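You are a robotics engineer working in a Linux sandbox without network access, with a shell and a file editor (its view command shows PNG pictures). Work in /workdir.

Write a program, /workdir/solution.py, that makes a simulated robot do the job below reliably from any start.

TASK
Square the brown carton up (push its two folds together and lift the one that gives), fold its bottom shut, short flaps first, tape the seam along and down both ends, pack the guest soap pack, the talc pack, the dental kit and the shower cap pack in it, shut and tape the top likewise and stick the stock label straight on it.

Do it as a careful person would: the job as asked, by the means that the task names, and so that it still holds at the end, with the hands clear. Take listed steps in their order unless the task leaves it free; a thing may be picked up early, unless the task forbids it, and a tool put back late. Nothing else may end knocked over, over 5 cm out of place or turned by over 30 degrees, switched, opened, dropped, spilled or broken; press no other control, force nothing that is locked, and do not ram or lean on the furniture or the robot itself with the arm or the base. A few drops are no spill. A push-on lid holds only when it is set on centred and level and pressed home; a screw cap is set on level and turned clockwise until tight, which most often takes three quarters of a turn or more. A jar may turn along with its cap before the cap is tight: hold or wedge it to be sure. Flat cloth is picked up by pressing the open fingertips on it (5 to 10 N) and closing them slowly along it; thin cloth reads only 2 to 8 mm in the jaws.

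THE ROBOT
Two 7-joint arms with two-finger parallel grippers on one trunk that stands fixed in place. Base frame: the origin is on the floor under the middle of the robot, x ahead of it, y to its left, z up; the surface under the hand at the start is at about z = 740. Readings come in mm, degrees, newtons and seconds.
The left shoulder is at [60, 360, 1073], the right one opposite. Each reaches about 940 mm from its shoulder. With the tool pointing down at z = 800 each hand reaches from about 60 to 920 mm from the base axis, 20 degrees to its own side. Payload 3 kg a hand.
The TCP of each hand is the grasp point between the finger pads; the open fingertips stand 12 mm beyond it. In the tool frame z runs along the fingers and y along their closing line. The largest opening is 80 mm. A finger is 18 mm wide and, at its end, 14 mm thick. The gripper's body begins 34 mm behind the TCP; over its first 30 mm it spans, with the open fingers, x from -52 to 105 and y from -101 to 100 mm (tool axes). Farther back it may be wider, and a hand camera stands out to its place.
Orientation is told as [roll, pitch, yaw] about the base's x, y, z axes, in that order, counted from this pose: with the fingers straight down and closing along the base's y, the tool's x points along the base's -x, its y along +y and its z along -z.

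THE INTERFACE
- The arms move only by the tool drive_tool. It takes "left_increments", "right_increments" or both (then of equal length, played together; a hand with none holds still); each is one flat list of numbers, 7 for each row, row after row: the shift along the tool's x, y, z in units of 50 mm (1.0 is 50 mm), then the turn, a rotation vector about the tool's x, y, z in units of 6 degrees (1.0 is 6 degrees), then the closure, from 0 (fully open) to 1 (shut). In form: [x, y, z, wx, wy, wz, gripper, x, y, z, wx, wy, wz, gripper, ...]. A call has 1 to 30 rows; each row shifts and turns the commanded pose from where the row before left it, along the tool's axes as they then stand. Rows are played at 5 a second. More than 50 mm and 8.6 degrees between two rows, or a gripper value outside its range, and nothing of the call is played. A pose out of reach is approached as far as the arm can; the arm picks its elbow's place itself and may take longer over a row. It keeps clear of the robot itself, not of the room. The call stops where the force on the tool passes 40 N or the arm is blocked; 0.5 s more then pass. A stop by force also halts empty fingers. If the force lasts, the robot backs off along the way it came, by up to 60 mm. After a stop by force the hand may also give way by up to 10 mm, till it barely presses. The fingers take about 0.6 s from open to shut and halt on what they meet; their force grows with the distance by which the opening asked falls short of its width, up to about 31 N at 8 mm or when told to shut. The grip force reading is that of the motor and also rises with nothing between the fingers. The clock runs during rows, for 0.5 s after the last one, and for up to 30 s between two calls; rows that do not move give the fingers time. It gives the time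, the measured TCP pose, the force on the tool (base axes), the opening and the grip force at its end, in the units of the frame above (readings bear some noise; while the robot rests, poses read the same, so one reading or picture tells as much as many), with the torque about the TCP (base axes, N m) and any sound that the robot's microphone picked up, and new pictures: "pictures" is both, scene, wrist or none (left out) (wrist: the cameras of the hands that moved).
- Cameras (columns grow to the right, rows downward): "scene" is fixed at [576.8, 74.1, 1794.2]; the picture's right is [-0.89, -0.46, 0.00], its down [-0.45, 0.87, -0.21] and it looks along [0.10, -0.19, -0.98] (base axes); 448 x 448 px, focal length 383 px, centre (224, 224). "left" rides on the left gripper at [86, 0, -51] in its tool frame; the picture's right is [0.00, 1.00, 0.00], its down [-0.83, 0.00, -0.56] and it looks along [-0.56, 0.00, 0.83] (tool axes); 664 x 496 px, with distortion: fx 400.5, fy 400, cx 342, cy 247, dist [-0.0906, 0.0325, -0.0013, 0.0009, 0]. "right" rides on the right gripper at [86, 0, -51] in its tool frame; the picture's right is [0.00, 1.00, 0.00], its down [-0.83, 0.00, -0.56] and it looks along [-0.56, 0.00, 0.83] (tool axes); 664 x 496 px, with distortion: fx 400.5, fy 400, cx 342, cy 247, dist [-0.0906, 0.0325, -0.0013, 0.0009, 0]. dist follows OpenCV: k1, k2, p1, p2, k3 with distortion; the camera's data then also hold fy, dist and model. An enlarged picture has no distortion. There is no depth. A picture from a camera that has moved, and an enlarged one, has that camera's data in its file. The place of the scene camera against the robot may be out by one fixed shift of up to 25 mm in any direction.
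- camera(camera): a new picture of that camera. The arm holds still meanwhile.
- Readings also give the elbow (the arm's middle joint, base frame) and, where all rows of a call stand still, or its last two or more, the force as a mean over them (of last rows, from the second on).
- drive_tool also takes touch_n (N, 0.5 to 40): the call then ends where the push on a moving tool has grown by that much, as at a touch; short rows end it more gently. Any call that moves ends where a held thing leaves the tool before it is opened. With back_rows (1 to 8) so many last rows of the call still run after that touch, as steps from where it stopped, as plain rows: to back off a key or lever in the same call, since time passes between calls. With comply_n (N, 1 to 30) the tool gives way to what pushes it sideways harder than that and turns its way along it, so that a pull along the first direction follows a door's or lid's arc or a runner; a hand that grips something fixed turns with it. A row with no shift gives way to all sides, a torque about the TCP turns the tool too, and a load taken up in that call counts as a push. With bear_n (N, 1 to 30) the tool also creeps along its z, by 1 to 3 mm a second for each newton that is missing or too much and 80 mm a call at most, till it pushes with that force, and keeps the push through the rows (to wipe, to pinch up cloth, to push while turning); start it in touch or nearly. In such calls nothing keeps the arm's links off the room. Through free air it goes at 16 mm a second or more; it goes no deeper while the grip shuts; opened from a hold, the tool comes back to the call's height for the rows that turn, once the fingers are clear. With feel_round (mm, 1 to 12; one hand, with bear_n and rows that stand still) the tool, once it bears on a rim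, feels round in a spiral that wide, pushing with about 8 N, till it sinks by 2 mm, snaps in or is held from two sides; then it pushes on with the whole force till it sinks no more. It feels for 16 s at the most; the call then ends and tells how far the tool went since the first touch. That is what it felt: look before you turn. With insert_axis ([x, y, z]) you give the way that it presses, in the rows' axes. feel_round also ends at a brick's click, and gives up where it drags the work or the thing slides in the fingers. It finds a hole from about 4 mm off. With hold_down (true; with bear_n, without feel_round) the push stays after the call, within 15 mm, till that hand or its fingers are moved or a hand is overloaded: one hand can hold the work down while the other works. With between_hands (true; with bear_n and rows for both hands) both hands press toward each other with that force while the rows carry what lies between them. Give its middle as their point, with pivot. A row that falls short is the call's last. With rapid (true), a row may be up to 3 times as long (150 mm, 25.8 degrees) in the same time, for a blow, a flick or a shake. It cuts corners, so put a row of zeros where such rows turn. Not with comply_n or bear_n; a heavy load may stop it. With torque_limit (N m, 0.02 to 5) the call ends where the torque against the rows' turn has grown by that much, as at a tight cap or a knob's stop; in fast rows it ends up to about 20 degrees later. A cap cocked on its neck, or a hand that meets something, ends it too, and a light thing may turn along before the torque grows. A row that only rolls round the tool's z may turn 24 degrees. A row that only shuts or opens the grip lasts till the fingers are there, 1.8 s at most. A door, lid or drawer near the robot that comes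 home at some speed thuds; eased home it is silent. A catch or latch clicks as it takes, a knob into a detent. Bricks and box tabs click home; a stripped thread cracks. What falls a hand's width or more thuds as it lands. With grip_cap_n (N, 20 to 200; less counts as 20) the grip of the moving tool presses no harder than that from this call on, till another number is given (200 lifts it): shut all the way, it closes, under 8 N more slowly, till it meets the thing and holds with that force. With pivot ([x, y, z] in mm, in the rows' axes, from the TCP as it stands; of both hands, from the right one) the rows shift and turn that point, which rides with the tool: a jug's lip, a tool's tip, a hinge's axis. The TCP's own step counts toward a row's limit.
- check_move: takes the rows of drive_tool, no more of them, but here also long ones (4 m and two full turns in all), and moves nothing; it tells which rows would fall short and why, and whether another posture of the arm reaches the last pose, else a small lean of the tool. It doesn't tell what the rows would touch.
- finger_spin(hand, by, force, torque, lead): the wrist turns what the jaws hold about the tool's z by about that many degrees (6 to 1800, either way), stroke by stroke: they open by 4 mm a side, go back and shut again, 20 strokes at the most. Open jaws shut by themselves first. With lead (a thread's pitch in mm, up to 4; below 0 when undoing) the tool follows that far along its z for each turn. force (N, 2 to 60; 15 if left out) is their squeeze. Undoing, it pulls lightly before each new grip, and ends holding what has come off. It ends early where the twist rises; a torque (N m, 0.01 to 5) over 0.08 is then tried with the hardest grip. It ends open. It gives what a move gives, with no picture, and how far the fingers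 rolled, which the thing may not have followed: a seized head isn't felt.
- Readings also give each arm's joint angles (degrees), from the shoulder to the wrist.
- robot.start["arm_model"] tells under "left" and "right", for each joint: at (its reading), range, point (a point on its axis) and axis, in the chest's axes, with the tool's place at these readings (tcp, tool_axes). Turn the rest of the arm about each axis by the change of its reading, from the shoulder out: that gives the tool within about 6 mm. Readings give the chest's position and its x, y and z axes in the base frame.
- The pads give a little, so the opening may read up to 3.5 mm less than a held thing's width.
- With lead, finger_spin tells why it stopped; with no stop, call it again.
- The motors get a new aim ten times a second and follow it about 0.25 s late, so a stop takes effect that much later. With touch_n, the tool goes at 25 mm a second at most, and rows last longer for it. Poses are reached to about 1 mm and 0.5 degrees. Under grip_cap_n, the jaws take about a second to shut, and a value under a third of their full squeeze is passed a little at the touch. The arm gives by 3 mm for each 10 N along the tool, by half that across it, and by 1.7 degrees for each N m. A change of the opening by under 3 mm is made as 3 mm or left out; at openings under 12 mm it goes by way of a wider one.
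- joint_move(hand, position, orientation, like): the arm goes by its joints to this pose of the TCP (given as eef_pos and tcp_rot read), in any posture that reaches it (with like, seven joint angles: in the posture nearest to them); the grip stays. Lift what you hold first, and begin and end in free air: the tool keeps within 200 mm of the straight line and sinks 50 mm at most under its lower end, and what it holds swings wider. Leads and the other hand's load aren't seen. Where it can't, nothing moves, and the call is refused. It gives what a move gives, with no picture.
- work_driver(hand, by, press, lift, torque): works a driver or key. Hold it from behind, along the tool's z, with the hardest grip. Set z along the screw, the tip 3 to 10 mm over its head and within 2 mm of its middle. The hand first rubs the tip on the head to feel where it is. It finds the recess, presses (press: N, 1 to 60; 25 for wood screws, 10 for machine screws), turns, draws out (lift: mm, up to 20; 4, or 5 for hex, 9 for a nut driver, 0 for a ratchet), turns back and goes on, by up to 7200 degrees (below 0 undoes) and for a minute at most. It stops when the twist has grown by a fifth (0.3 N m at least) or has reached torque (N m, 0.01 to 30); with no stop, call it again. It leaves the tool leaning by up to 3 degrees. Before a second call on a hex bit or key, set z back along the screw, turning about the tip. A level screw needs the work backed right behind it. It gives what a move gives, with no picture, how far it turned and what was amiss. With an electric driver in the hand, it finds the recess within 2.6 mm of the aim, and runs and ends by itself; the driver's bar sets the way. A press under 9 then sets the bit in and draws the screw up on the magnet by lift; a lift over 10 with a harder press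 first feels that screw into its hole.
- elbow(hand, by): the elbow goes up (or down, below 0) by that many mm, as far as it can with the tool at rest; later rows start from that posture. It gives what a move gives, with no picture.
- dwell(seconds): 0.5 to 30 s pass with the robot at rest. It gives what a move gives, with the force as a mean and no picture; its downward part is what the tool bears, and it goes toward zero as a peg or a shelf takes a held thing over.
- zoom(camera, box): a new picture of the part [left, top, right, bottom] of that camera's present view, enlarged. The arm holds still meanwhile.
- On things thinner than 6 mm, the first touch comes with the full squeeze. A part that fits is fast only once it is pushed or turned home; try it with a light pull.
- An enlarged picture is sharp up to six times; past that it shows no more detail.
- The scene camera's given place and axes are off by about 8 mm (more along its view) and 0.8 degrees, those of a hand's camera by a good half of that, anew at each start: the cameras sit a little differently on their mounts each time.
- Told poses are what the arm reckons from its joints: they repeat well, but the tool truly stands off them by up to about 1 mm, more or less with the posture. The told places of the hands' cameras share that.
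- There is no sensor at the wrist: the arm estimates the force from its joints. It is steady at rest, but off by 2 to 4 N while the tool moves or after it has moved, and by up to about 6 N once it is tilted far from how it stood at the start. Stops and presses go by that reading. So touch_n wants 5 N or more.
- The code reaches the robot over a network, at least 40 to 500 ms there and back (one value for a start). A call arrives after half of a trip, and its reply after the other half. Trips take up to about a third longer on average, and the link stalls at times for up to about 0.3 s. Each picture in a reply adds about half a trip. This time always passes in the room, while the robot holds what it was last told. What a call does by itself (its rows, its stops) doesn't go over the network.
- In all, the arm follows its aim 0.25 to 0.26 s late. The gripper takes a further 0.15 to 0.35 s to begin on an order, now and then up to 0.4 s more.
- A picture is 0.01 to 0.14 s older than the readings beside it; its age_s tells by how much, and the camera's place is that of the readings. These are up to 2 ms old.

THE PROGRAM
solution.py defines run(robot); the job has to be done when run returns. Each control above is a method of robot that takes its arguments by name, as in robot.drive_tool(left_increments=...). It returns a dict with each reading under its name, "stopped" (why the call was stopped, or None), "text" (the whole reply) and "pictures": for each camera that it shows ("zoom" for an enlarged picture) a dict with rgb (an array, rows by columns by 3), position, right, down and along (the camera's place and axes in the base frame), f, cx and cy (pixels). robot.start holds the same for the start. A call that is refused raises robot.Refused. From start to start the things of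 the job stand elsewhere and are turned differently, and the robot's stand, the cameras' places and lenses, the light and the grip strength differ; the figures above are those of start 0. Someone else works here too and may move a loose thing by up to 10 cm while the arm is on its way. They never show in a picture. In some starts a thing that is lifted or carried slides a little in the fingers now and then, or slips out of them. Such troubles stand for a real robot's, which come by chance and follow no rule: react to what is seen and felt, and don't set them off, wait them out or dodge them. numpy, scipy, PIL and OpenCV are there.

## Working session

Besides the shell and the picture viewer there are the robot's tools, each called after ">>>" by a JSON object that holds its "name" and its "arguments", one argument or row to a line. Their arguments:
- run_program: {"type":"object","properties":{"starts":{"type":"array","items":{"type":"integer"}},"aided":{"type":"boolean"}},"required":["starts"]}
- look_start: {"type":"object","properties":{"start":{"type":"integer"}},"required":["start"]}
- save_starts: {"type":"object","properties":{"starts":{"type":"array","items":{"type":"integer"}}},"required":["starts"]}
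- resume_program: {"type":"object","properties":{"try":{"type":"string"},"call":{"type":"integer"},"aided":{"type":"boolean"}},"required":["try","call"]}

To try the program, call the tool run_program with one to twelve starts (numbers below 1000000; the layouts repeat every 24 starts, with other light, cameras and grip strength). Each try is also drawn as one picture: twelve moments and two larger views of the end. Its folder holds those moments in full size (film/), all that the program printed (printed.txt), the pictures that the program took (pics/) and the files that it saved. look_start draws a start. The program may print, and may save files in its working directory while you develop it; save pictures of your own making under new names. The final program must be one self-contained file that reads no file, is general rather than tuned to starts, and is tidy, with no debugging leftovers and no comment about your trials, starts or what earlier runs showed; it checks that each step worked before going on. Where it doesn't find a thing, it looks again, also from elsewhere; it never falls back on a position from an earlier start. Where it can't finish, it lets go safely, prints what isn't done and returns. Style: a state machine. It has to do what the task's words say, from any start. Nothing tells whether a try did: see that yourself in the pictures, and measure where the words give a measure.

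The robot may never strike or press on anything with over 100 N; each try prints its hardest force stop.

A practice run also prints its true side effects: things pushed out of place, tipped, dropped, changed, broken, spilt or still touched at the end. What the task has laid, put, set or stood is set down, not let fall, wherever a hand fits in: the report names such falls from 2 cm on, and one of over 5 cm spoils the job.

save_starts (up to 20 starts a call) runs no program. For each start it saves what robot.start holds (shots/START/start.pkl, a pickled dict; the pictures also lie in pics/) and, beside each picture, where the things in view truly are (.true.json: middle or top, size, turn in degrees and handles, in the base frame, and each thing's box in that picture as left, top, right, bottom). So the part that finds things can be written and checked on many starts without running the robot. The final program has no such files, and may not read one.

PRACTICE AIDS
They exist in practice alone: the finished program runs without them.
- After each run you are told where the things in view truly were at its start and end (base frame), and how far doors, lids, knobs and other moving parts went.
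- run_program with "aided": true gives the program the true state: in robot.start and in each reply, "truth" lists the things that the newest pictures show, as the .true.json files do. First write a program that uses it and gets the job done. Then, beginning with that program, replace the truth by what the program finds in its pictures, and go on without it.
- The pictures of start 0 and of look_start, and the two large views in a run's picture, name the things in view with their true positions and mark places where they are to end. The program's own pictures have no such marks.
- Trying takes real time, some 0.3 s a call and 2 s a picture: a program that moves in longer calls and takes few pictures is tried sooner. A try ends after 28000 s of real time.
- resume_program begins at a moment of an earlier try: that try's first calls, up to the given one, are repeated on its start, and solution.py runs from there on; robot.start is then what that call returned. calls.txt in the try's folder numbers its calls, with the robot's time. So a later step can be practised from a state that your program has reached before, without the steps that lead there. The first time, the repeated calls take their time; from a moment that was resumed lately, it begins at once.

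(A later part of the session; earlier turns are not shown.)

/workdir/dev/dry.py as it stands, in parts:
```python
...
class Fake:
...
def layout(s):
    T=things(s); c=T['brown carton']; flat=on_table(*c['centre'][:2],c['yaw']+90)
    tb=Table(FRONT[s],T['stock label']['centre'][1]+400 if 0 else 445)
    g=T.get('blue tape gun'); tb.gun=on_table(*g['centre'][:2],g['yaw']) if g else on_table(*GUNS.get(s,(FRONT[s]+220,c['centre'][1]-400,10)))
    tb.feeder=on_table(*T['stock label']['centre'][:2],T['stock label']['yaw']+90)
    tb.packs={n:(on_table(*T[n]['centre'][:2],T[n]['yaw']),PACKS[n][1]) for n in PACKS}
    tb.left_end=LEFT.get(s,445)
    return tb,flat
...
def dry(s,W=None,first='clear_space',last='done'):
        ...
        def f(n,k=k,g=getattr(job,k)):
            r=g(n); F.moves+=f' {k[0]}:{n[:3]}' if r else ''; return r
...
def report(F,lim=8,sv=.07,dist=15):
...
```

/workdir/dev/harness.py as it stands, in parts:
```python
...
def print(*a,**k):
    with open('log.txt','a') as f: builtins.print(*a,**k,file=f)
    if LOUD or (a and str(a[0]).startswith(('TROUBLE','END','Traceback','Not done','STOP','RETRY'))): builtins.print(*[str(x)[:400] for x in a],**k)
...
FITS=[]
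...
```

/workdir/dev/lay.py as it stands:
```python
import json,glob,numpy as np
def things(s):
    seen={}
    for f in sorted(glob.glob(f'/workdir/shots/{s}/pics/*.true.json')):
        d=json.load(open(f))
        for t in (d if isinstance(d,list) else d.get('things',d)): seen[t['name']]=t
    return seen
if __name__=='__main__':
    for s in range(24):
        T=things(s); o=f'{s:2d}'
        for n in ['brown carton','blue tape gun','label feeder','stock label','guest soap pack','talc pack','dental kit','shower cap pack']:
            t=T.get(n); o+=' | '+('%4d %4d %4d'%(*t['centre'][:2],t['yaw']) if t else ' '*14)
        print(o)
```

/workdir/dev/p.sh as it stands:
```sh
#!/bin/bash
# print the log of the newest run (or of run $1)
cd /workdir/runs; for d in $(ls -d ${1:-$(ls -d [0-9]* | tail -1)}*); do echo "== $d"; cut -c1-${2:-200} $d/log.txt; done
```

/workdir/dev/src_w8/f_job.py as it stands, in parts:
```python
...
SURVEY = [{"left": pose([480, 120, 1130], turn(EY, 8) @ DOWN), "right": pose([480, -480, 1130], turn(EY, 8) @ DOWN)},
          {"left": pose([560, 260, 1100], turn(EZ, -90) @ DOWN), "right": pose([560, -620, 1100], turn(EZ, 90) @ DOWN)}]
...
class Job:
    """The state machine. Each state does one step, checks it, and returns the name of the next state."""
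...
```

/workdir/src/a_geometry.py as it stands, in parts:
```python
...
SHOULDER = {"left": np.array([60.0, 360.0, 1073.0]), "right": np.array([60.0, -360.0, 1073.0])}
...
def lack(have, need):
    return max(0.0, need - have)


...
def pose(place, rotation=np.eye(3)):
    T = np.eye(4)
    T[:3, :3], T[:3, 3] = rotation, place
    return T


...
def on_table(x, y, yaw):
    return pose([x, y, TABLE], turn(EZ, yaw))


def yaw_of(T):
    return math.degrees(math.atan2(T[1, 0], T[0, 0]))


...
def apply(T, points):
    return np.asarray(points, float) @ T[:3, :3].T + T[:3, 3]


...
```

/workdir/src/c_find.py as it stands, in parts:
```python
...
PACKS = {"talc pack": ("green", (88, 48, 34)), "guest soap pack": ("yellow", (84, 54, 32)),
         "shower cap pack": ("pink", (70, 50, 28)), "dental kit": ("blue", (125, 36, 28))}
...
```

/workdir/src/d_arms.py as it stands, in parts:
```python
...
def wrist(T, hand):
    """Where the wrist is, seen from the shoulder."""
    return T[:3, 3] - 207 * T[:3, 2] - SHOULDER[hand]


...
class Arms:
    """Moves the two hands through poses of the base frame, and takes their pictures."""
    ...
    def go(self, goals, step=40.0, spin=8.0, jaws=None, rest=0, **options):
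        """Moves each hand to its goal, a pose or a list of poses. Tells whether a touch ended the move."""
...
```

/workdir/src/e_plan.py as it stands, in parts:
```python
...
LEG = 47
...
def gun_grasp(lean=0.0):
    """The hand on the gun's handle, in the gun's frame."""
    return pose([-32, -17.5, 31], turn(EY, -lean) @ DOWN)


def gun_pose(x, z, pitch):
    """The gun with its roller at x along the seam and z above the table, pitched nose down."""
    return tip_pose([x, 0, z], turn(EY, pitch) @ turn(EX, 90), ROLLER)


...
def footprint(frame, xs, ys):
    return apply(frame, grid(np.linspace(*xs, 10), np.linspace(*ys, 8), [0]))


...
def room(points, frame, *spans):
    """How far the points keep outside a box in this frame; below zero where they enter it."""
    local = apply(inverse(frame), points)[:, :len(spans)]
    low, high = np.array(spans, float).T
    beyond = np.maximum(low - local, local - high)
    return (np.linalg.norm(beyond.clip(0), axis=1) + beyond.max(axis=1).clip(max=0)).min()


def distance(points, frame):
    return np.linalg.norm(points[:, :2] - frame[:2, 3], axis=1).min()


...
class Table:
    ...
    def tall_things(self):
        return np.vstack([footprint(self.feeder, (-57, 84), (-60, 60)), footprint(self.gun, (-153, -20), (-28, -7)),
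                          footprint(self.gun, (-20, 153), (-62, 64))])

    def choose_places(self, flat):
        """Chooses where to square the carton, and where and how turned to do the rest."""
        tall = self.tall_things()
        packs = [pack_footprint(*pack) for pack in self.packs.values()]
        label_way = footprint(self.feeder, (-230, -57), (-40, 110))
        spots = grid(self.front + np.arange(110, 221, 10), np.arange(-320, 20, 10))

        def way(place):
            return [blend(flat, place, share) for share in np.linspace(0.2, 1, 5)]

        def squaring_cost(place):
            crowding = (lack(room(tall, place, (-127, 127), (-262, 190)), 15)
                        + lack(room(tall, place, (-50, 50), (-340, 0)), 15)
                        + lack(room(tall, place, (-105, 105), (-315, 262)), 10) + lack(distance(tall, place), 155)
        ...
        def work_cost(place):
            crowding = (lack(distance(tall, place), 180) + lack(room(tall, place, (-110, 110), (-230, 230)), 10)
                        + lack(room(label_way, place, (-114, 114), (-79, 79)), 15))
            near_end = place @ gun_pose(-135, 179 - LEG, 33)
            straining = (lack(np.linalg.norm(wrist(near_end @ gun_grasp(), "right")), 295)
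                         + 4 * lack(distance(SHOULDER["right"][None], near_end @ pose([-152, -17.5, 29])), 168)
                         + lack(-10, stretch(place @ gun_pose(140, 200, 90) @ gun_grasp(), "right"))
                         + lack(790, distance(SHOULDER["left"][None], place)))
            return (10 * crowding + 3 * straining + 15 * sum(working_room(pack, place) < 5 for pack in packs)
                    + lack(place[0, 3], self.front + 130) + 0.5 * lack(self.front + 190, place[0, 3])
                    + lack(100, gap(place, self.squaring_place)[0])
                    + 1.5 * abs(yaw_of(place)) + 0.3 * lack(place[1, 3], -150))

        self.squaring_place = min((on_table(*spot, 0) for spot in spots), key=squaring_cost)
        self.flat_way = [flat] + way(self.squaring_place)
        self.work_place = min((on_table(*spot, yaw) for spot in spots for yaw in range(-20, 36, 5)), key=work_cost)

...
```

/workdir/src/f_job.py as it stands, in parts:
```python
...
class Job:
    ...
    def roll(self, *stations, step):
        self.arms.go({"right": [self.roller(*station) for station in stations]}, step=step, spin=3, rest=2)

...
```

```bash
cd /workdir; cat dev/harness.py dev/dry.py dev/mk.py dev/w.py
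```

```text
# ======== dev harness
import pickle, base64, time, traceback
np.set_printoptions(precision=1, suppress=True, linewidth=220)
import builtins
def print(*a,**k):
    with open('log.txt','a') as f: builtins.print(*a,**k,file=f)
    if LOUD or (a and str(a[0]).startswith(('TROUBLE','END','Traceback','Not done','STOP','RETRY'))): builtins.print(*[str(x)[:400] for x in a],**k)
LOG=[]
class Counting:
    def __init__(self, robot, n):
        self._r=robot; self.n=n; self.start=robot.start; self.Refused=robot.Refused; self.truth={}; self.note(robot.start)
    def note(self,r):
        for t in r.get('truth',[]) or []: self.truth[t['name']]=t
        if r.get('truth'): self.last=r['truth']
    def __getattr__(self,k):
        f=getattr(self._r,k)
        def g(**kw):
            self.n+=1; r=f(**kw); self.note(r); LOG.append((self.n,CUR[0],k,kw,{a:b for a,b in r.items() if a not in ('pictures','truth')})); return r
        return g
V=set(); CUR=['']
_go=Arms.go
def _vgo(self,goals,*a,**o):
    try: return _go(self,goals,*a,**o)
    finally:
        extra=[l for l in self.now['text'].split('\n') if not l.startswith(('time_s','left_','right_','chest','left joints','right joints','stops so far','hardest press','heard'))]
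        if CUR[0] in V or 'all' in V or (extra and 'touch_n' not in o):
            s=f'\n    #{self.robot.n}'
            for h in goals: s+=f" {h[0].upper()} p={self.at(h)[:3,3].round()} e={self.at(h)[:3,3]-self.aim[h][:3,3]} F={self.force(h)} o={self.opening(h)}"
            print(s,self.heard[:60],' / '.join(extra)[:260],end='')
SPLIT=set(); EVERY=[1]
def _sgo(self,goals,*a,**o):
    n=max(len(g) if isinstance(g,list) else 1 for g in goals.values())
    if CUR[0] not in SPLIT or n<3: return _vgo(self,goals,*a,**o)
    for k in range(0,n,EVERY[0]):
        part={h:(g[k:k+EVERY[0]] or g[-1:]) if isinstance(g,list) else g for h,g in goals.items()}
        r=_vgo(self,part,*a,**{**o,'rest':2,'pictures':'scene'}); print('        ',flaps(self.robot))
        if r: return r
    return False
Arms.go=_sgo
_fit=fit
FITS=[]
def fit(views,model,guesses,*a,**o):
    r=_fit(views,model,guesses,*a,**o); FITS.append(r)
    if 'fit' in V and CUR[0]!='survey' and r[0] is not None: print(f'    fit {model[0][0][0]} {r[0][:2,3]} {yaw_of(r[0]):.1f} s={r[1]:.2f} moved {gap(r[0],guesses[0])[0]:.1f}')
    return r
def true_carton(robot):
    T={t['name']:t for t in getattr(robot,'last',[])}; c=T.get('brown carton')
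    if not c: return None
    W=[T[k]['now'] for k in ('brown carton back wall',) if k in T] or [180-T[k]['now'] for k in ('brown carton left wall','brown carton right wall') if k in T] or [90]
    if c.get('tilt',0)<45: return on_table(*c['centre'][:2],c['yaw']+90)
    sg=1 if c['centre'][2]>830 else -1
    a=c['yaw']+sg*90+sg*(W[0]-90)*-1
    return on_table(c['centre'][0]+77*cos(a),c['centre'][1]+77*sin(a),c['yaw'])
def flaps(robot):
    T={t['name'].replace('brown carton ',''):t for t in getattr(robot,'last',[])}; s=''
    N={''.join(w[0] for w in n.split()):t['now'] for n,t in T.items() if 'now' in t}
    s='W=%g '%(N.get('lw') or N.get('rw') or 180-N.get('bw',180))
    for e in 'bt': s+=e.upper()+'['+' '.join('%.0f'%N[k+e+'f'] if k+e+'f' in N else '.' for k in 'lrfb')+'] '
    C=true_carton(robot)
    if C is not None:
        s+=f"t{T['brown carton'].get('tilt')}"
        for n in PACKS:
            if n in T and np.linalg.norm(np.array(T[n]['centre'][:2])-C[:2,3])<110:
                s+=f" {n[:3]}={apply(inverse(C),T[n]['centre']).round().astype(int).tolist()}t{T[n].get('tilt')}"
    return s
_fc=Job.find_carton
def _vfc(self,*a,**o):
    try: return _fc(self,*a,**o)
    finally:
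        C=true_carton(self.robot); e='' if C is None else f'e={self.carton[:2,3]-C[:2,3]} {wrap(yaw_of(self.carton)-yaw_of(C),90):.1f}'
        print(f'  C {self.carton[:2,3].round()} {yaw_of(self.carton):.0f} s={FITS[-1][1]:.2f} {e} {flaps(self.robot)}')
Job.find_carton=_vfc
def cmp(job):
    T=job.robot.truth; tb=job.table; s=f'    front {tb.front} left {tb.left_end} Q {tb.squaring_place[:2,3]} W {tb.work_place[:2,3]} {yaw_of(tb.work_place):.0f};'
    for n,f,dy,per in [('brown carton',job.carton,90,180),('blue tape gun',tb.gun,0,360),('stock label',tb.feeder,90,180)]+[(n,p[0],0,180) for n,p in tb.packs.items()]:
        if n in T: s+=f" {n[:6]} {f[:2,3]-T[n]['centre'][:2]} {wrap(yaw_of(f)-T[n]['yaw']-dy,per):.1f}"
    print(s)
def state_of(job):
    d={k:v for k,v in job.__dict__.items() if k not in ('robot','arms','table')}
    return dict(job=d,table=job.table.__dict__ if job.table else None,arms={k:v for k,v in job.arms.__dict__.items() if k not in ('robot','now')},n=job.robot.n)
class Stop(BaseException): pass
STATES=[k for k in 'survey clear_space drag square set_walls stand_up fold_short turn_carton fold_long take_gun tape put_gun_back flip splay pack label smooth_label take_label lay_label hold_flaps check_tape'.split() if hasattr(Job,k)]
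def wrap_state(name):
    f=getattr(Job,name)
    def g(self):
        if COUNT[0]<=0 or name==STOP: print('STOP at',name,self.robot.n); pickle.dump((name,state_of(self)),open(f'state_{self.robot.n}.pkl','wb')); raise Stop
        COUNT[0]-=1; CUR[0]=name
        pickle.dump((name,state_of(self)),open(f'state_{self.robot.n}.pkl','wb'))
        print(f"[{name} {self.robot.n}]",end='')
        r=f(self)
        if name=='survey': cmp(self)
        return r
    setattr(Job,name,g)
for k in STATES: wrap_state(k)
def run(robot):
    if SAVED:
        name,st=pickle.loads(base64.b64decode(SAVED)); job=Job(Counting(robot,st['n'])); job.__dict__.update(st['job']); job.arms.__dict__.update(st['arms'])
        if st['table']: job.table=Table(0,0); job.table.__dict__.update(st['table'])
        name={'label':'take_label'}.get(name,name)
        for h in HANDS:
            if gap(job.arms.at(h),job.arms.aim[h])[0]>20: print('AIM RESET',h); job.arms.aim[h]=job.arms.at(h)
    else: name='survey'; job=Job(Counting(robot,0))
    try: job.run(name)
    except Stop: pass
    except Trouble as e: print('TROUBLE',e,[f'{f.name}:{f.lineno}' for f in traceback.extract_tb(e.__traceback__)][2:])
    except Exception: print(traceback.format_exc()[-900:])
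    pickle.dump(({a:b for a,b in robot.start.items() if a not in ('pictures','truth')},LOG),open('log.pkl','wb'))
    print('END',job.robot.n,job.arms.now['time_s'])
    if FINAL: job.robot.camera(camera='scene'); print(flaps(job.robot))
# kinematic dry run of the whole job on the true layouts
import sys,pickle,time,glob,os
from kin import ARM
exec(''.join(open(f).read() for f in sorted(glob.glob('/workdir/src/*.py'))))
from lay import things
import warnings; warnings.simplefilter("ignore")
np.set_printoptions(precision=0,suppress=True,linewidth=220)
GUNS={21:(724,-722,-1),18:(824,-655,24),0:(741,-596,-2),1:(634,-586,10),2:(662,-717,29),3:(772,-629,24),5:(673,-612,-2),7:(744,-641,9),8:(736,-637,10),9:(733,-623,10),10:(811,-558,35),11:(684,-636,10),16:(545,-591,10)}
FRONT={0:517,1:420,2:418,3:517,4:367,5:468,6:467,7:518,8:517,9:517,10:517,11:468,12:517,13:420,14:468,15:468,16:320,17:517,18:567,19:418,20:468,21:517,22:468,23:517}
def fk(A,q):
    R=np.eye(3); t=np.zeros(3); P=np.empty((7,3)); X=np.empty((7,3))
    for i in range(7):
        P[i]=R@A.pt[i]+t; X[i]=R@A.ax[i]; a=math.radians(q[i]-A.at[i]); K=A.K[i]
        Q=np.eye(3)+math.sin(a)*K+(1-math.cos(a))*A.K2[i]; R=R@Q; t=P[i]-R@A.pt[i]
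    return pose(t,R)@A.T0,P,X
for A in ARM.values():
    A.rng[3,0]=36
    A.K=[np.array([[0,-z,y],[z,0,-x],[-y,x,0]]) for x,y,z in A.ax]; A.K2=[k@k for k in A.K]
def jac(T,P,X): return np.r_[np.cross(X,T[:3,3]-P).T/300,X.T]
def ik(A,q,G,n=8):
    for it in range(n):
        T,P,X=fk(A,q); D=G[:3,:3]@T[:3,:3].T
        e=np.r_[(G[:3,3]-T[:3,3])/300,np.array([D[2,1]-D[1,2],D[0,2]-D[2,0],D[1,0]-D[0,1]])/2]
        if e@e<1e-5: break
        J=jac(T,P,X); w=np.ones(7)
        for _ in range(3):
            dq=np.degrees(w*(J.T@np.linalg.solve((J*w)@J.T+2e-4*np.eye(6),e)))
            bad=((q+dq<A.rng[:,0])&(q<=A.rng[:,0]+1e-6)|(q+dq>A.rng[:,1])&(q>=A.rng[:,1]-1e-6))&(w>0)
            if not bad.any(): break
            w[bad]=0
        dq*=min(1,15/max(abs(dq).max(),1e-9)); q=np.clip(q+dq,A.rng[:,0],A.rng[:,1])
    T,P,X=fk(A,q)
    return q,T,P,X
def body(T,P):
    pts=[P[0],P[2],P[3],P[4],P[6]+60*-T[:3,2]]
    c=np.vstack([np.linspace(a,b,6) for a,b in zip(pts,pts[1:])]); r=np.r_[np.linspace(100,112,6),[112]*6,np.linspace(112,82,6),np.linspace(78,62,6)]
    hs=apply(T,[[0,y,-60] for y in (-75,-25,25,75)]+[[90,0,-55],[0,0,-120],[0,-40,-10],[0,40,-10]])
    return np.vstack([c,hs]),np.r_[r,[32]*5,55,15,15]
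class Fake:
    Refused=RuntimeError
    def __init__(s,st):
        s.q={h:np.array(st[h+'_joint angles']) for h in HANDS}; s.G={h:fk(ARM[h],s.q[h])[0] for h in HANDS}; s.state=''; s.rec=[]; s.open={h:80 for h in HANDS}
        s.B={h:body(*fk(ARM[h],s.q[h])[:2]) for h in HANDS}; s.start={**st,**s.reply()}; s.n=0
    def reply(s):
        r={'stopped':None,'text':'','heard':'rip snap click'}
        for h in HANDS:
            r[h+'_eef_pos']=s.G[h][:3,3]; r[h+'_tcp_rot']=Rotation.from_matrix(s.G[h][:3,:3]@DOWN).as_euler('xyz',degrees=True); r[h+'_contact_force']=np.zeros(3)
            r[h+'_opening']=s.open[h]; r[h+'_joint angles']=s.q[h]; r[h+'_elbow']=fk(ARM[h],s.q[h])[1][3]
        return r
    def step(s,h,G):
        A=ARM[h]; q0=s.q[h]; q,T,P,X=ik(A,q0,G); s.q[h]=q; s.G[h]=G; s.B[h]=body(T,P)
        (a,ra),(b,rb)=s.B['left'],s.B['right']; D=np.linalg.norm(a[:,None]-b,axis=2)-ra[:,None]-rb; D[24:,24:]=999; d=D.min()
        m=np.minimum(q-A.rng[:,0],A.rng[:,1]-q); g=gap(T,G)
        s.rec.append(dict(state=s.state,n=s.n,h=h,q=q,m=m,err=g[0]+3*g[1],d=d,sv=np.linalg.svd(jac(T,P,X))[1][-1],dq=abs(q-q0).max(),P=P,T=T))
    def drive_tool(s,**kw):
        s.n+=1; R={h:np.array(kw[h+'_increments']).reshape(-1,7) for h in HANDS if h+'_increments' in kw}
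        for k in range(len(next(iter(R.values())))):
            for h,rows in R.items():
                row=rows[k]; s.open[h]=80*(1-row[6]) if row[6]<1 else s.held()
                if abs(row[:6]).max()>1e-9: s.step(h,s.G[h]@pose(row[:3]*50,Rotation.from_rotvec(row[3:6]*6,degrees=True).as_matrix()))
        return s.reply()
    def joint_move(s,hand,position,orientation,like):
        s.jm=getattr(s,"jm","")+hand[0]
        G=pose(position,Rotation.from_euler('xyz',orientation,degrees=True).as_matrix()@DOWN); A=ARM[hand]; q=np.array(like,float); T=fk(A,q)[0]
        for k in range(1,9): q=ik(A,q,blend(T,G,k/8))[0]
        for k in range(30):
            T,P,X=fk(A,q); nv=np.linalg.svd(jac(T,P,X))[2][-1]; q=ik(A,q+np.clip(nv@(like-q),-5,5)*nv,G)[0]
        s.n+=1; s.q[hand]=q; s.step(hand,G); return s.reply()
    def elbow(s,hand,by):
        A=ARM[hand]; q=s.q[hand]; G=s.G[hand]; z=fk(A,q)[1][3,2]+by
        for k in range(60):
            T,P,X=fk(A,q); nv=np.linalg.svd(jac(T,P,X))[2][-1]
            c=[ik(A,q+d*nv,G)[0] for d in (-3,0,3)]; i=np.argmin([abs(fk(A,x)[1][3,2]-z) for x in c]); q=c[i]
            if i==1: break
        s.n+=1; s.q[hand]=q; s.step(hand,G); return s.reply()
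    def dwell(s,seconds): return s.reply()
Arms.look=lambda self,*h: []
def fit(views,model,guesses,*a,**o): return guesses[0],1.0
def _press(self,hand,way,toward,force,stiffness,start,end,idle=None):
    self.go({hand:way(start)},step=5); d=end-7; self.go({hand:way(d)},step=5); return d
Arms.press=_press
def layout(s):
    T=things(s); c=T['brown carton']; flat=on_table(*c['centre'][:2],c['yaw']+90)
    tb=Table(FRONT[s],T['stock label']['centre'][1]+400 if 0 else 445)
    g=T.get('blue tape gun'); tb.gun=on_table(*g['centre'][:2],g['yaw']) if g else on_table(*GUNS.get(s,(FRONT[s]+220,c['centre'][1]-400,10)))
    tb.feeder=on_table(*T['stock label']['centre'][:2],T['stock label']['yaw']+90)
    tb.packs={n:(on_table(*T[n]['centre'][:2],T[n]['yaw']),PACKS[n][1]) for n in PACKS}
    tb.left_end=LEFT.get(s,445)
    return tb,flat
LEFT={}
def dry(s,W=None,first='clear_space',last='done'):
    st=pickle.load(open(f'/workdir/shots/{s}/start.pkl','rb')); F=Fake({k:v for k,v in st.items() if k!='pictures'}); job=Job(F)
    job.table,job.carton=layout(s); job.table.choose_places(job.carton)
    if W is not None: job.table.work_place=on_table(*W)
    name=['']
    def held(): return {'turn_carton':3,'take_gun':22,'tape':22,'put_gun_back':22}.get(F.state) or (job.table.packs[name[0]][1][1]-1.5 if name[0] in job.table.packs else 0)
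    F.held=held; tp=job.take_pack
    def take(n,*a): name[0]=n; return tp(n,*a)
    job.take_pack=take; F.moves=''
    for k in ('park','slide'):
        def f(n,k=k,g=getattr(job,k)):
            r=g(n); F.moves+=f' {k[0]}:{n[:3]}' if r else ''; return r
        setattr(job,k,f)
    for k in ('check','confirm','expect'): setattr(job,k,lambda *a,**o: True)
    F.state='survey'
    for p in SURVEY: job.arms.travel(p)
    state=first
    try:
        while state!=last: F.state=state; F.top=not job.bottom_up; k=len(F.rec); state=getattr(job,state)(); [r.update(top=F.top) for r in F.rec[k:]]
    except Trouble as e: print('TROUBLE',s,F.state,e)
    return job,F
def report(F,lim=8,sv=.07,dist=15):
    out=[]; key=lambda r:(r['state']+('2' if r.get('top') else ''),r['h'])
    G={}
    for r in F.rec: G.setdefault(key(r),[]).append(r)
    for (st,h),rs in G.items():
        o=''; m=np.min([r['m'] for r in rs],axis=0); e=max(r['err'] for r in rs); d=min(r['d'] for r in rs); v=min(r['sv'] for r in rs)
        if e>3: o+=f' E{e:.0f}'
        for j in np.where(m<lim)[0]: o+=f" j{j+1}{'+' if min(rs,key=lambda r:r['m'][j])['q'][j]>ARM[h].rng[j].mean() else '-'}{m[j]:.0f}"
        if v<sv: o+=f' sv{100*v:.0f}'
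        if d<dist: o+=f' d{d:.0f}'
        if o: out.append(f'{st[:7]}{st[-1] if st[-1]=="2" else ""}:{h[0].upper()}{o}')
    return ' | '.join(out)
def one(s):
    job,F=dry(s); t=job.table
    return f'{s} Q{t.squaring_place[:2,3]} W{t.work_place[:2,3]}{yaw_of(t.work_place):.0f} '+getattr(F,"jm","")+F.moves+" || "+report(F)
if __name__=='__main__':
    from multiprocessing import Pool
    with Pool(2) as p:
        for o in p.imap(one,list(map(int,sys.argv[1:])) or range(24)): print(o,flush=True)
# usage: mk.py [from=RUN:CALL] [stop=state] [n=count] [v=a,b] [final=1] | mk.py final
import sys,glob,base64
src=''.join(open(f).read() for f in sorted(glob.glob('/workdir/src/*.py')))
if sys.argv[1:]!=['final']:
    o=dict(a.split('=') for a in sys.argv[1:]); saved=''
    if 'from' in o:
        r,c=o['from'].split(':'); saved=base64.b64encode(open(sorted(glob.glob(f'/workdir/runs/{r}*/state_{c}.pkl'))[0],'rb').read()).decode()
    src+=open('/workdir/dev/harness.py').read()+f"\nLOUD={int(o.get('loud',0))}\nSAVED={saved!r}\nSTOP={o.get('stop')!r}\nCOUNT=[{o.get('n',999)}]\nV.update({o.get('v','').split(',')!r})\nFINAL={int(o.get('final',1))}\nSPLIT.update({o.get('split','').split(',')!r})\nEVERY[0]={o.get('every',1)}\n"
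    if 'extra' in o: src+=open('/workdir/dev/'+o['extra']).read()
compile(src,'s','exec'); open('/workdir/solution.py','w').write(src)
from dry import *
for s in range(24):
    tb,flat=layout(s); tb.choose_places(flat); p=tb.work_place
    g=p@gun_pose(-135,179-21,33); he=apply(g,[-152,-17.5,29])-SHOULDER['right']
    print(s,tb.front,p[:2,3],round(yaw_of(p)),'handle',np.linalg.norm(he[:2]).round(),'wrist',np.linalg.norm(wrist(p@gun_pose(-135,179-LEG,33)@gun_grasp(),'right')).round(),'gun',tb.gun[:2,3],round(yaw_of(tb.gun)),'stretch',round(stretch(tb.gun@gun_grasp(),'right')),'feeder',tb.feeder[:2,3])
```

```bash
cd /workdir/dev && python3 - <<'EOF'
import re
s=open('harness.py').read()
s=s.replace("('TROUBLE','END','Traceback','Not done','STOP','RETRY')","('TROUBLE','END','Traceback','Not done','STOP','RETRY','Trouble','The label')")
s=s.replace("'survey clear_space drag square set_walls stand_up fold_short turn_carton fold_long take_gun tape put_gun_back flip splay pack label smooth_label take_label lay_label hold_flaps check_tape'","'survey clear_space drag square set_walls stand_up fold_short turn_carton fold_long take_gun tape put_gun_back flip splay pack smooth_label take_label lay_label check_tape recover give_up size_up check_standing check_short_flaps check_place check_flip check_splay check_pack check_gun check_label'")
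s=s.replace("s={FITS[-1][1]:.2f} {e}","s={CS[0]:.2f} a={self.wall_angle} {e}")
s=s.replace("_fc=Job.find_carton\n","""CS=[0]
_fic=Job.fit_carton
def _vfic(self,views):
    k=len(FITS); r=_fic(self,views); CS[0]=r[-1]
    print('  fits',' '.join('%.2f'%f[1] for f in FITS[k:]),end='')
    return r
Job.fit_carton=_vfic
for _n in ('flap_edges','shows','between_hands','meet_wall'):
    def _w(self,*a,_f=getattr(Job,_n),_n=_n):
        r=_f(self,*a); print(f' {_n}={r:.3f}',end=''); return r
    setattr(Job,_n,_w)
_fp=find_pack
def find_pack(views,front,name,*known):
    r=_fp(views,front,name,*known)
    if CUR[0]!='survey' and r[0] is not None: print(f'  pack {name[:4]} {r[0][:2,3].round()} {yaw_of(r[0]):.0f} {r[1]} s={r[2]:.2f}',end='')
    return r
_fg=find_gun
def find_gun(views,front,*known):
    r=_fg(views,front,*known)
    if CUR[0]!='survey' and r[0] is not None: print(f'  gun {r[0][:2,3].round()} {yaw_of(r[0]):.0f} s={r[1]:.2f}',end='')
    return r
_cs=colour_share
def colour_share(views,points,*colours):
    r=_cs(views,points,*colours)
    if CUR[0]=='take_label' and 'white' in colours: print(f' bed={r:.2f}',end='')
    return r
_fc=Job.find_carton
""")
open('harness.py','w').write(s)

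s=open('dry.py').read()
a=s.index("Arms.look=lambda"); b=s.index("def layout")
s=s[:a]+'''Arms.look=lambda self,*h: [None]*len(h)
def fit(views,model,guesses,*a,**o): return guesses[0],1.0
def find_pack(views,front,name,known): return known,PACKS[name][1],1.0
def find_gun(views,front,known): return known,1.0
find_feeder=find_gun
def colour_share(*a): return 0.0
Job.flap_edges=lambda *a: 1.0
Job.shows=lambda self,v,c,xs,ys,h: 0.0 if (c=='orange' and h==179 and ys[0]==-14) else 1.0
Job.fit_carton=lambda self,v: (self.carton,0 if self.shape=='flat' else 90,1.0)
def _bh(self):
    st=self.robot.state; self.k=getattr(self,'k',0)+1
    if st=='square': return 30 if self.k==1 else 0
    self.j=getattr(self,'j',0)+1
    return 0 if self.j%2 else 10
Job.between_hands=_bh
def _mw(self,end,height,pitch):
    self.roll((134*end,height,pitch),step=3); self.roll((112*end,height,pitch),step=3); return 112*end
Job.meet_wall=_mw
def _press(self,hand,way,toward,force,stiffness,start,end,idle=None):
    self.go({hand:way(start)},step=5); d=end-7; self.go({hand:way(d)},step=5); return d
Arms.press=_press
_pg=Job.put_gun_back
def _vpg(self): self.tape_ran=True; return _pg(self)
Job.put_gun_back=_vpg
'''+s[b:]
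s=s.replace("for p in SURVEY:","for p in LOOKOUTS[:2]:").replace("    for k in ('check','confirm','expect'): setattr(job,k,lambda *a,**o: True)\n","")
s=s.replace("{'turn_carton':3,","{'turn_carton':3,'check_gun':22,")
open('dry.py','w').write(s)
EOF
timeout 500 python3 w.py; timeout 500 python3 dry.py
```

```text
0 517 [ 647. -150.] 0 handle 307.0 wrist 334.0 gun [ 741. -596.] -2 stretch -88 feeder [843. 124.]
1 420 [ 570. -150.] 10 handle 212.0 wrist 302.0 gun [ 634. -586.] 10 stretch -183 feeder [745.  50.]
2 418 [ 578. -270.] 0 handle 179.0 wrist 293.0 gun [ 662. -717.] 29 stretch -84 feeder [776. -69.]
3 517 [ 647. -150.] 0 handle 307.0 wrist 334.0 gun [ 772. -629.] 24 stretch -33 feeder [856. 104.]
4 367 [ 557. -230.] 25 handle 170.0 wrist 395.0 gun [ 590. -583.] 3 stretch -227 feeder [719. -51.]
5 468 [ 608. -190.] 0 handle 251.0 wrist 299.0 gun [ 673. -612.] -2 stretch -143 feeder [839.  35.]
6 467 [ 607. -150.] 0 handle 279.0 wrist 296.0 gun [ 701. -497.] 4 stretch -153 feeder [818.  93.]
7 518 [ 638. -160.] 0 handle 294.0 wrist 326.0 gun [ 744. -641.] 9 stretch -62 feeder [845.   0.]
8 517 [ 637. -160.] 0 handle 293.0 wrist 325.0 gun [ 736. -637.] 10 stretch -70 feeder [845.   0.]
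9 517 [ 647. -150.] 0 handle 307.0 wrist 334.0 gun [ 733. -623.] 10 stretch -79 feeder [877.  26.]
10 517 [ 647. -160.] 0 handle 300.0 wrist 334.0 gun [ 811. -558.] 35 stretch -14 feeder [864.  -8.]
11 468 [ 608. -190.] 0 handle 251.0 wrist 299.0 gun [ 684. -636.] 10 stretch -117 feeder [795.   0.]
12 517 [ 627. -190.] 0 handle 266.0 wrist 317.0 gun [ 737. -659.] 10 stretch -60 feeder [838. -17.]
13 420 [ 580. -200.] 5 handle 204.0 wrist 297.0 gun [ 640. -609.] 10 stretch -168 feeder [768.  42.]
14 468 [ 608. -200.] 0 handle 245.0 wrist 300.0 gun [ 688. -559.] 10 stretch -144 feeder [801.  35.]
15 468 [ 608. -150.] 0 handle 280.0 wrist 296.0 gun [ 688. -714.] 10 stretch -76 feeder [818.  18.]
16 320 [ 520. -200.] 35 handle 170.0 wrist 407.0 gun [ 545. -591.] 10 stretch -258 feeder [648.  53.]
17 517 [ 637. -160.] 5 handle 273.0 wrist 345.0 gun [ 737. -625.] 10 stretch -74 feeder [845.   0.]
18 567 [ 677. -160.] -5 handle 345.0 wrist 347.0 gun [ 824. -655.] 24 stretch 25 feeder [903. -31.]
19 418 [ 558. -200.] 10 handle 171.0 wrist 301.0 gun [ 638. -594.] 10 stretch -176 feeder [754.  28.]
20 468 [ 608. -200.] 0 handle 245.0 wrist 300.0 gun [ 646. -539.] 8 stretch -190 feeder [729.  99.]
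21 517 [ 637. -170.] 0 handle 286.0 wrist 325.0 gun [ 724. -722.] -1 stretch -47 feeder [871. -49.]
22 468 [ 608. -150.] 0 handle 280.0 wrist 296.0 gun [ 684. -486.] 10 stretch -169 feeder [795. 150.]
23 517 [ 647. -150.] 0 handle 307.0 wrist 334.0 gun [ 737. -525.] 10 stretch -108 feeder [845. 100.]
0 Q[ 657. -170.] W[ 647. -150.]0 rll p:gue p:den || stand_u:L j7+8
1 Q[ 540. -170.] W[ 570. -150.]10 rrlrrrrl p:gue p:den || tape:R j4+8
2 Q[ 548. -270.] W[ 578. -270.]0 rll p:gue p:den || tape:R j4+7 | pack22:L E11 j4-0 sv6
3 Q[ 657. -170.] W[ 647. -150.]0 rll p:den || stand_u:L j7+8
4 Q[ 487. -170.] W[ 557. -230.]25 llrlrrrrrl p:gue p:den || tape:R d-14 | flip:L j2+0 j6-1 | check_f:L j6-6 | tape22:R d8 | lay_lab2:L d-4 | lay_lab2:R d4
5 Q[ 588. -200.] W[ 608. -190.]0 rll p:gue || tape:R j4+6
6 Q[ 607. -100.] W[ 607. -150.]0 rlrll p:tal p:gue || tape:R j4+5 | tape22:R sv7
7 Q[ 638. -170.] W[ 638. -160.]0 rll p:gue p:den || 
8 Q[ 637. -170.] W[ 637. -160.]0 rl p:gue s:den p:den s:tal || 
9 Q[ 627. -200.] W[ 647. -150.]0 rll p:tal p:den || 
10 Q[ 657. -170.] W[ 647. -160.]0 rrrll p:gue p:den || tape:R j4-0 sv6 | tape22:R j4-7
11 Q[ 588. -200.] W[ 608. -190.]0 rll p:gue || tape:R j4+6
12 Q[ 627. -190.] W[ 627. -190.]0 lrll p:sho p:gue s:den || 
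13 Q[ 530. -210.] W[ 580. -200.]5 rrrlrrrrl p:sho s:den p:den || tape:R j4+7
14 Q[ 588. -170.] W[ 608. -200.]0 rll p:den || tape:R j4+7
15 Q[ 608. -220.] W[ 608. -150.]0 rll p:gue p:sho p:den p:tal || tape:R j4+5 | pack22:L sv5 | take_la2:L j6-6
16 Q[ 450. -170.] W[ 520. -200.]35 llllrlllrrrlrrlll p:gue p:den || fold_lo:L j7+6 sv6 | tape:R d-21 | tape:L j7+6 | flip:L j5+7 | check_p2:L sv7 | fold_lo2:L E167 j5+0 j6-0 sv6 | tape22:L E152 j5+0 j6-0 | check_t2:L E89 j5+0 j6-0 | lay_lab2:L d-21 | lay_lab2:R d-16 | smooth_2:L j7+5
17 Q[ 637. -170.] W[ 637. -160.]5 lrl p:gue p:den || 
18 Q[ 677. -140.] W[ 677. -160.]-5 lrrrl p:sho p:gue p:den || stand_u:L j7+5 | stand_u:R j7+7 | tape:R j4-0 sv6 | tape22:R j4-6 | take_la2:L j4-7
19 Q[ 548. -170.] W[ 558. -200.]10 rlrrrrrl s:gue p:gue || 
20 Q[ 578. -180.] W[ 608. -200.]0 lrll p:tal p:gue s:den || tape:R j4+7
21 Q[ 647. -180.] W[ 637. -170.]0 rll p:tal p:den s:gue p:gue || 
22 Q[ 578. -100.] W[ 608. -150.]0 rll s:den p:den s:tal || tape:R j4+5
23 Q[ 627. -130.] W[ 647. -150.]0 rll s:den p:den || tape22:R sv4
```

```bash
cd /workdir/dev && cat > w2.py <<'EOF'
from dry import *
import sys
def cand(s):
    tb,flat=layout(s); tb.choose_places(flat); tall=tb.tall_things(); out=[]
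    label_way = footprint(tb.feeder, (-230, -57), (-40, 110))
    for x in tb.front+np.arange(150,231,10):
      for y in range(-330,0,10):
        for yaw in range(-20,26,5):
            p=on_table(x,y,yaw); ne=p@gun_pose(-135,179-LEG,33)
            h=distance(SHOULDER['right'][None], ne @ pose([-152, -17.5, 29])); w=np.linalg.norm(wrist(ne@gun_grasp(),'right'))
            cr=(lack(distance(tall, p), 180) + lack(room(tall, p, (-110, 110), (-230, 230)), 10) + lack(room(label_way, p, (-114, 114), (-79, 79)), 15))
            c=10*cr+3*lack(w,295)+12*lack(h,168)+1.5*abs(yaw)
            out.append((round(c),x,y,yaw,round(h),round(w),round(cr),round(distance(tall,p))))
    out.sort(); print(s,tb.front,tb.feeder[:2,3],tb.gun[:2,3]); [print('  ',o) for o in out[:12]]
for s in (4,16): cand(s)
EOF
python3 w2.py
```

```text
4 367 [719. -51.] [ 590. -583.]
   (30, np.int64(577), -260, 20, 178, 397, 0, 192)
   (30, np.int64(577), -250, 20, 176, 393, 0, 184)
   (35, np.int64(567), -260, 20, 168, 389, 0, 198)
   (38, np.int64(557), -250, 25, 174, 404, 0, 196)
   (38, np.int64(557), -240, 25, 171, 400, 0, 189)
   (38, np.int64(557), -230, 25, 170, 395, 0, 180)
   (38, np.int64(567), -250, 25, 183, 413, 0, 191)
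   (38, np.int64(567), -240, 25, 181, 408, 0, 182)
   (38, np.int64(577), -250, 25, 193, 421, 0, 184)
   (39, np.int64(557), -260, 25, 176, 409, 0, 205)
   (48, np.int64(567), -250, 20, 166, 384, 0, 191)
   (51, np.int64(577), -260, 25, 195, 426, 1, 192)
16 320 [648.  53.] [ 545. -591.]
   (38, np.int64(550), -260, 25, 170, 403, 0, 252)
   (53, np.int64(550), -250, 25, 167, 398, 0, 242)
   (81, np.int64(550), -240, 25, 164, 393, 0, 232)
   (101, np.int64(550), -230, 25, 163, 389, 0, 223)
   (115, np.int64(550), -220, 25, 162, 385, 0, 213)
   (120, np.int64(550), -270, 25, 173, 408, 8, 251)
   (120, np.int64(550), -200, 25, 161, 377, 0, 193)
   (121, np.int64(550), -210, 25, 161, 381, 0, 203)
   (129, np.int64(550), -250, 0, 168, 261, 3, 242)
   (131, np.int64(550), -190, 25, 162, 373, 2, 184)
   (132, np.int64(540), -260, 25, 160, 395, 0, 254)
   (134, np.int64(540), -270, 25, 164, 400, 5, 253)
```

```bash
cd /workdir/dev && sed -i 's/range(-20,26,5)/range(-20,21,5)/; s/12\*lack(h,168)/6*lack(h,168)/; s/range(-330,0,10)/range(-330,100,10)/; s/150,231/150,226/; s/out.append((round(c),x,y/out.append((round(c),int(x),y/' w2.py && python3 w2.py
```

```text
4 367 [719. -51.] [ 590. -583.]
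   (30, 577, -260, 20, 178, 397, 0, 192)
   (30, 577, -250, 20, 176, 393, 0, 184)
   (32, 567, -260, 20, 168, 389, 0, 198)
   (39, 567, -250, 20, 166, 384, 0, 191)
   (43, 567, -240, 20, 166, 380, 0, 182)
   (81, 567, -270, 20, 169, 394, 5, 206)
   (88, 587, -260, 20, 187, 406, 6, 186)
   (92, 557, -260, 20, 158, 380, 0, 205)
   (92, 567, -270, 15, 156, 365, 0, 206)
   (97, 557, -270, 20, 160, 385, 2, 212)
   (98, 567, -230, 20, 166, 375, 6, 174)
   (98, 577, -240, 20, 176, 388, 7, 176)
16 320 [648.  53.] [ 545. -591.]
   (191, 540, -210, 20, 141, 343, 0, 206)
   (192, 540, -260, 20, 141, 366, 0, 254)
   (195, 530, -180, 20, 140, 323, 0, 181)
   (196, 540, -200, 20, 143, 339, 2, 196)
   (197, 540, -260, -5, 177, 232, 0, 254)
   (199, 540, -220, 20, 140, 347, 0, 215)
   (200, 540, -250, 0, 161, 252, 3, 244)
   (200, 540, -250, 20, 140, 361, 0, 244)
   (202, 540, -270, 20, 143, 371, 2, 253)
   (202, 540, -260, 0, 154, 256, 0, 254)
   (204, 540, -240, 20, 139, 356, 0, 235)
   (204, 540, -230, 20, 139, 352, 0, 225)
```

```bash
cd /workdir/dev && cat > w3.py <<'EOF'
from dry import *
def one(a):
    s,W=a; job,F=dry(s,W)
    return f'{s} {W} '+getattr(F,"jm","")+F.moves+" || "+report(F)
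if __name__=='__main__':
    from multiprocessing import Pool
    C=[(4,(577,-260,20)),(4,(567,-260,20)),(4,(587,-260,15)),(4,(587,-260,0)),(16,(550,-260,25)),(16,(550,-230,25)),(16,(560,-260,20)),(16,(560,-220,20)),(16,(550,-180,15)),(16,(550,-170,10)),(16,(560,-260,0)),(16,(560,-180,10))]
    with Pool(2) as p:
        for o in p.imap(one,C): print(o,flush=True)
    for s,W in C:
        p=on_table(*W); ne=p@gun_pose(-135,179-LEG,33); n2=p@gun_pose(-135,179-21,33)
        print(s,W,[round(x) for x in (distance(SHOULDER['right'][None], ne @ pose([-152, -17.5, 29])),np.linalg.norm(wrist(ne@gun_grasp(),'right')))],apply(ne,[-152,-17.5,29]),apply(n2,[-152,-17.5,29]))
EOF
python3 w3.py; ls /workdir/runs | tail -14
```

```text
4 (577, -260, 20) llrll p:gue p:den || tape:R d-15 | flip:L j2+1 | pack22:L j4-0 sv6 | tape22:R d4 | take_la2:L sv5 | lay_lab2:L d-3 | lay_lab2:R d6
4 (567, -260, 20) llrlrrrrr p:gue p:den || tape:R d-7 | flip:L j2+0 | pack22:L j4-2 | tape22:R d14 | take_la2:L sv7 | lay_lab2:L d1 | lay_lab2:R d10
4 (587, -260, 15) llrl p:gue p:den || tape:R d6 | pack22:L E8 j4-0 sv6 | take_la2:L sv4 | lay_lab2:L d11
4 (587, -260, 0) llrll p:gue p:den || tape:R j4+8 | pack22:L E8 j4-0 sv6 | take_la2:L j6-0 sv7
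16 (550, -260, 25) lllrlrrrrrl p:gue p:den || tape:R d-19 | flip:L j2+0 j6-0 | check_f:L j6-4 | tape22:R d5 | lay_lab2:L d-6 | lay_lab2:R d1
16 (550, -230, 25) lllrlrrrrrl p:gue p:den || tape:R d-7 | flip:L j2+0 j6-1 | check_f:L j6-5 | lay_lab2:L d-0 | lay_lab2:R d7
16 (560, -260, 20) lllrlrrrrrl p:gue p:den || tape:R d-1 | flip:L j2+0 | pack22:L j4-6 | lay_lab2:L d4 | lay_lab2:R d13
16 (560, -220, 20) lllrlrrrrrl p:gue p:den || flip:L j2+0 | lay_lab2:L d14
16 (550, -180, 15) lllrlrrrlrrlll p:gue p:den || 
16 (550, -170, 10) lllrlrrrlrrrl p:gue p:den || tape:R j4+6 | tape22:R j4+7
16 (560, -260, 0) lllrrrrlrrrrrrl p:gue p:den || tape:R j4+4 | pack22:L j4-5 sv6 | tape22:R j4+5
16 (560, -180, 10) lllrrlrrrrl p:gue p:den || tape:R j4+8
4 (577, -260, 20) [178, 397] [ 236. -384. 1059.] [ 236. -384. 1085.]
4 (567, -260, 20) [168, 389] [ 226. -384. 1059.] [ 226. -384. 1085.]
4 (587, -260, 15) [176, 377] [ 236. -354. 1059.] [ 236. -354. 1085.]
4 (587, -260, 0) [192, 297] [ 224. -260. 1059.] [ 224. -260. 1085.]
16 (550, -260, 25) [170, 403] [ 221. -413. 1059.] [ 221. -413. 1085.]
16 (550, -230, 25) [163, 389] [ 221. -383. 1059.] [ 221. -383. 1085.]
16 (560, -260, 20) [161, 383] [ 219. -384. 1059.] [ 219. -384. 1085.]
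16 (560, -220, 20) [160, 365] [ 219. -344. 1059.] [ 219. -344. 1085.]
16 (550, -180, 15) [164, 314] [ 199. -274. 1059.] [ 199. -274. 1085.]
16 (550, -170, 10) [183, 286] [ 192. -233. 1059.] [ 192. -233. 1085.]
16 (560, -260, 0) [170, 273] [ 197. -260. 1059.] [ 197. -260. 1085.]
16 (560, -180, 10) [184, 298] [ 202. -243. 1059.] [ 202. -243. 1085.]
070_start16
071_start22
072_start18
073_start18
074_start0
074_start10
074_start13
074_start16
074_start18
074_start2
074_start20
074_start21
074_start4
074_start8
```

```bash
cd /workdir && python3 - <<'EOF'
p='src/e_plan.py'; s=open(p).read()
s=s.replace("np.arange(110, 221, 10)","np.arange(110, 231, 10)").replace("pose([-152, -17.5, 29])), 168)","pose([-152, -17.5, 29])), 165)").replace("range(-20, 36, 5)","range(-20, 16, 5)")
open(p,'w').write(s)
EOF
cd dev; python3 w.py | cut -c1-60; python3 dry.py 2 4 16 19 1 13
```

```text
0 517 [ 647. -150.] 0 handle 307.0 wrist 334.0 gun [ 741. -5
1 420 [ 570. -150.] 10 handle 212.0 wrist 302.0 gun [ 634. -
2 418 [ 578. -270.] 0 handle 179.0 wrist 293.0 gun [ 662. -7
3 517 [ 647. -150.] 0 handle 307.0 wrist 334.0 gun [ 772. -6
4 367 [ 567. -240.] 15 handle 158.0 wrist 351.0 gun [ 590. -
5 468 [ 608. -190.] 0 handle 251.0 wrist 299.0 gun [ 673. -6
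6 467 [ 607. -150.] 0 handle 279.0 wrist 296.0 gun [ 701. -4
7 518 [ 638. -160.] 0 handle 294.0 wrist 326.0 gun [ 744. -6
8 517 [ 637. -160.] 0 handle 293.0 wrist 325.0 gun [ 736. -6
9 517 [ 647. -150.] 0 handle 307.0 wrist 334.0 gun [ 733. -6
10 517 [ 647. -160.] 0 handle 300.0 wrist 334.0 gun [ 811. -
11 468 [ 608. -190.] 0 handle 251.0 wrist 299.0 gun [ 684. -
12 517 [ 627. -190.] 0 handle 266.0 wrist 317.0 gun [ 737. -
13 420 [ 580. -200.] 5 handle 204.0 wrist 297.0 gun [ 640. -
14 468 [ 608. -200.] 0 handle 245.0 wrist 300.0 gun [ 688. -
15 468 [ 608. -150.] 0 handle 280.0 wrist 296.0 gun [ 688. -
16 320 [ 550. -250.] 0 handle 168.0 wrist 261.0 gun [ 545. -
17 517 [ 637. -160.] 5 handle 273.0 wrist 345.0 gun [ 737. -
18 567 [ 677. -160.] -5 handle 345.0 wrist 347.0 gun [ 824. 
19 418 [ 558. -200.] 10 handle 171.0 wrist 301.0 gun [ 638. 
20 468 [ 608. -200.] 0 handle 245.0 wrist 300.0 gun [ 646. -
21 517 [ 637. -170.] 0 handle 286.0 wrist 325.0 gun [ 724. -
22 468 [ 608. -150.] 0 handle 280.0 wrist 296.0 gun [ 684. -
23 517 [ 647. -150.] 0 handle 307.0 wrist 334.0 gun [ 737. -
2 Q[ 548. -270.] W[ 578. -270.]0 rll p:gue p:den || tape:R j4+7 | pack22:L E11 j4-0 sv6
4 Q[ 487. -170.] W[ 567. -240.]15 llrlrrrrr p:gue p:den || take_la2:L sv6
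16 Q[ 450. -170.] W[ 550. -250.]0 lllrrrlrrrrrlrr p:gue p:den || tape:R j4+1 | tape22:R j4+3
19 Q[ 548. -170.] W[ 558. -200.]10 rlrrrrrl s:gue p:gue || 
1 Q[ 540. -170.] W[ 570. -150.]10 rrlrrrrl p:gue p:den || tape:R j4+8
13 Q[ 530. -210.] W[ 580. -200.]5 rrrlrrrrl p:sho s:den p:den || tape:R j4+7
```

```bash
cd /workdir/dev && cat > w4.py <<'EOF'
from dry import *
for s,Ws in ((16,[(550,-180,15),(550,-190,15),(550,-200,15),(550,-190,10),(550,-200,10)]),(4,[(567,-240,15),(577,-250,15),(587,-260,15),(587,-260,0),(577,-260,15)])):
    tb,flat=layout(s); tall=tb.tall_things(); label_way = footprint(tb.feeder, (-230, -57), (-40, 110)); print(s,yaw_of(tb.feeder))
    for W in Ws:
        p=on_table(*W); ne=p@gun_pose(-135,179-LEG,33)
        print(W,[round(x) for x in (distance(tall,p),room(tall, p, (-110, 110), (-230, 230)),room(label_way, p, (-114, 114), (-79, 79)),distance(SHOULDER['right'][None], ne @ pose([-152, -17.5, 29])),np.linalg.norm(wrist(ne@gun_grasp(),'right')),distance(SHOULDER['left'][None],p))])
EOF
python3 w4.py; ./p.sh 074_start16 200 | head -3;  ./p.sh 074_start4 200 | head -3
```

```text
16 6.000000000000001
(550, -180, 15) [174, -21, 90, 164, 314, 729]
(550, -190, 15) [184, -18, 100, 159, 317, 737]
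(550, -200, 15) [193, -16, 109, 154, 321, 744]
(550, -190, 10) [184, -32, 107, 170, 291, 737]
(550, -200, 10) [193, -31, 117, 164, 294, 744]
4 -37.0
(567, -240, 15) [182, 3, 86, 158, 351, 786]
(577, -250, 15) [184, -4, 97, 167, 364, 800]
(587, -260, 15) [186, -11, 109, 176, 377, 814]
(587, -260, 0) [186, -44, 132, 192, 297, 814]
(577, -260, 15) [192, -1, 107, 166, 369, 807]
== 074_start16
[survey 0]    front 322.0 left 444.0 Q [ 452. -170.] W [ 512. -180.] 20; brown  [-0.3  1.2] -0.7 blue t [3.1 0.5] -0.8 stock  [0.7 0.4] -0.7 talc p [-0.5 -0.2] -0.1 guest  [-1.3  0.7] -0.4 shower [-2.
[clear_space 6][clear_space 16][clear_space 26][drag 26]  C [ 477. -171.] -17 s=0.57 e=[-2.   0.9] -0.1 W=2 B[0 -0 . 0] T[0 -0 . .] t0
== 074_start4
[survey 0]    front 373.0 left 399.0 Q [ 493. -170.] W [ 533. -220.] 15; brown  [ 0.4 -0.8] 0.2 blue t [ 2.3 -0.7] -0.3 stock  [ 3.7 -3.4] -0.5 talc p [ 0.7 -0.4] 1.0 guest  [0.9 2.2] 1.5 shower [0.8 
[clear_space 6][clear_space 16][clear_space 26][drag 26]  C [ 509. -218.] 8 s=0.60 e=[-0.5  0.6] 0.0 W=2 B[0 -0 . .] T[0 -0 . 0] t0
```

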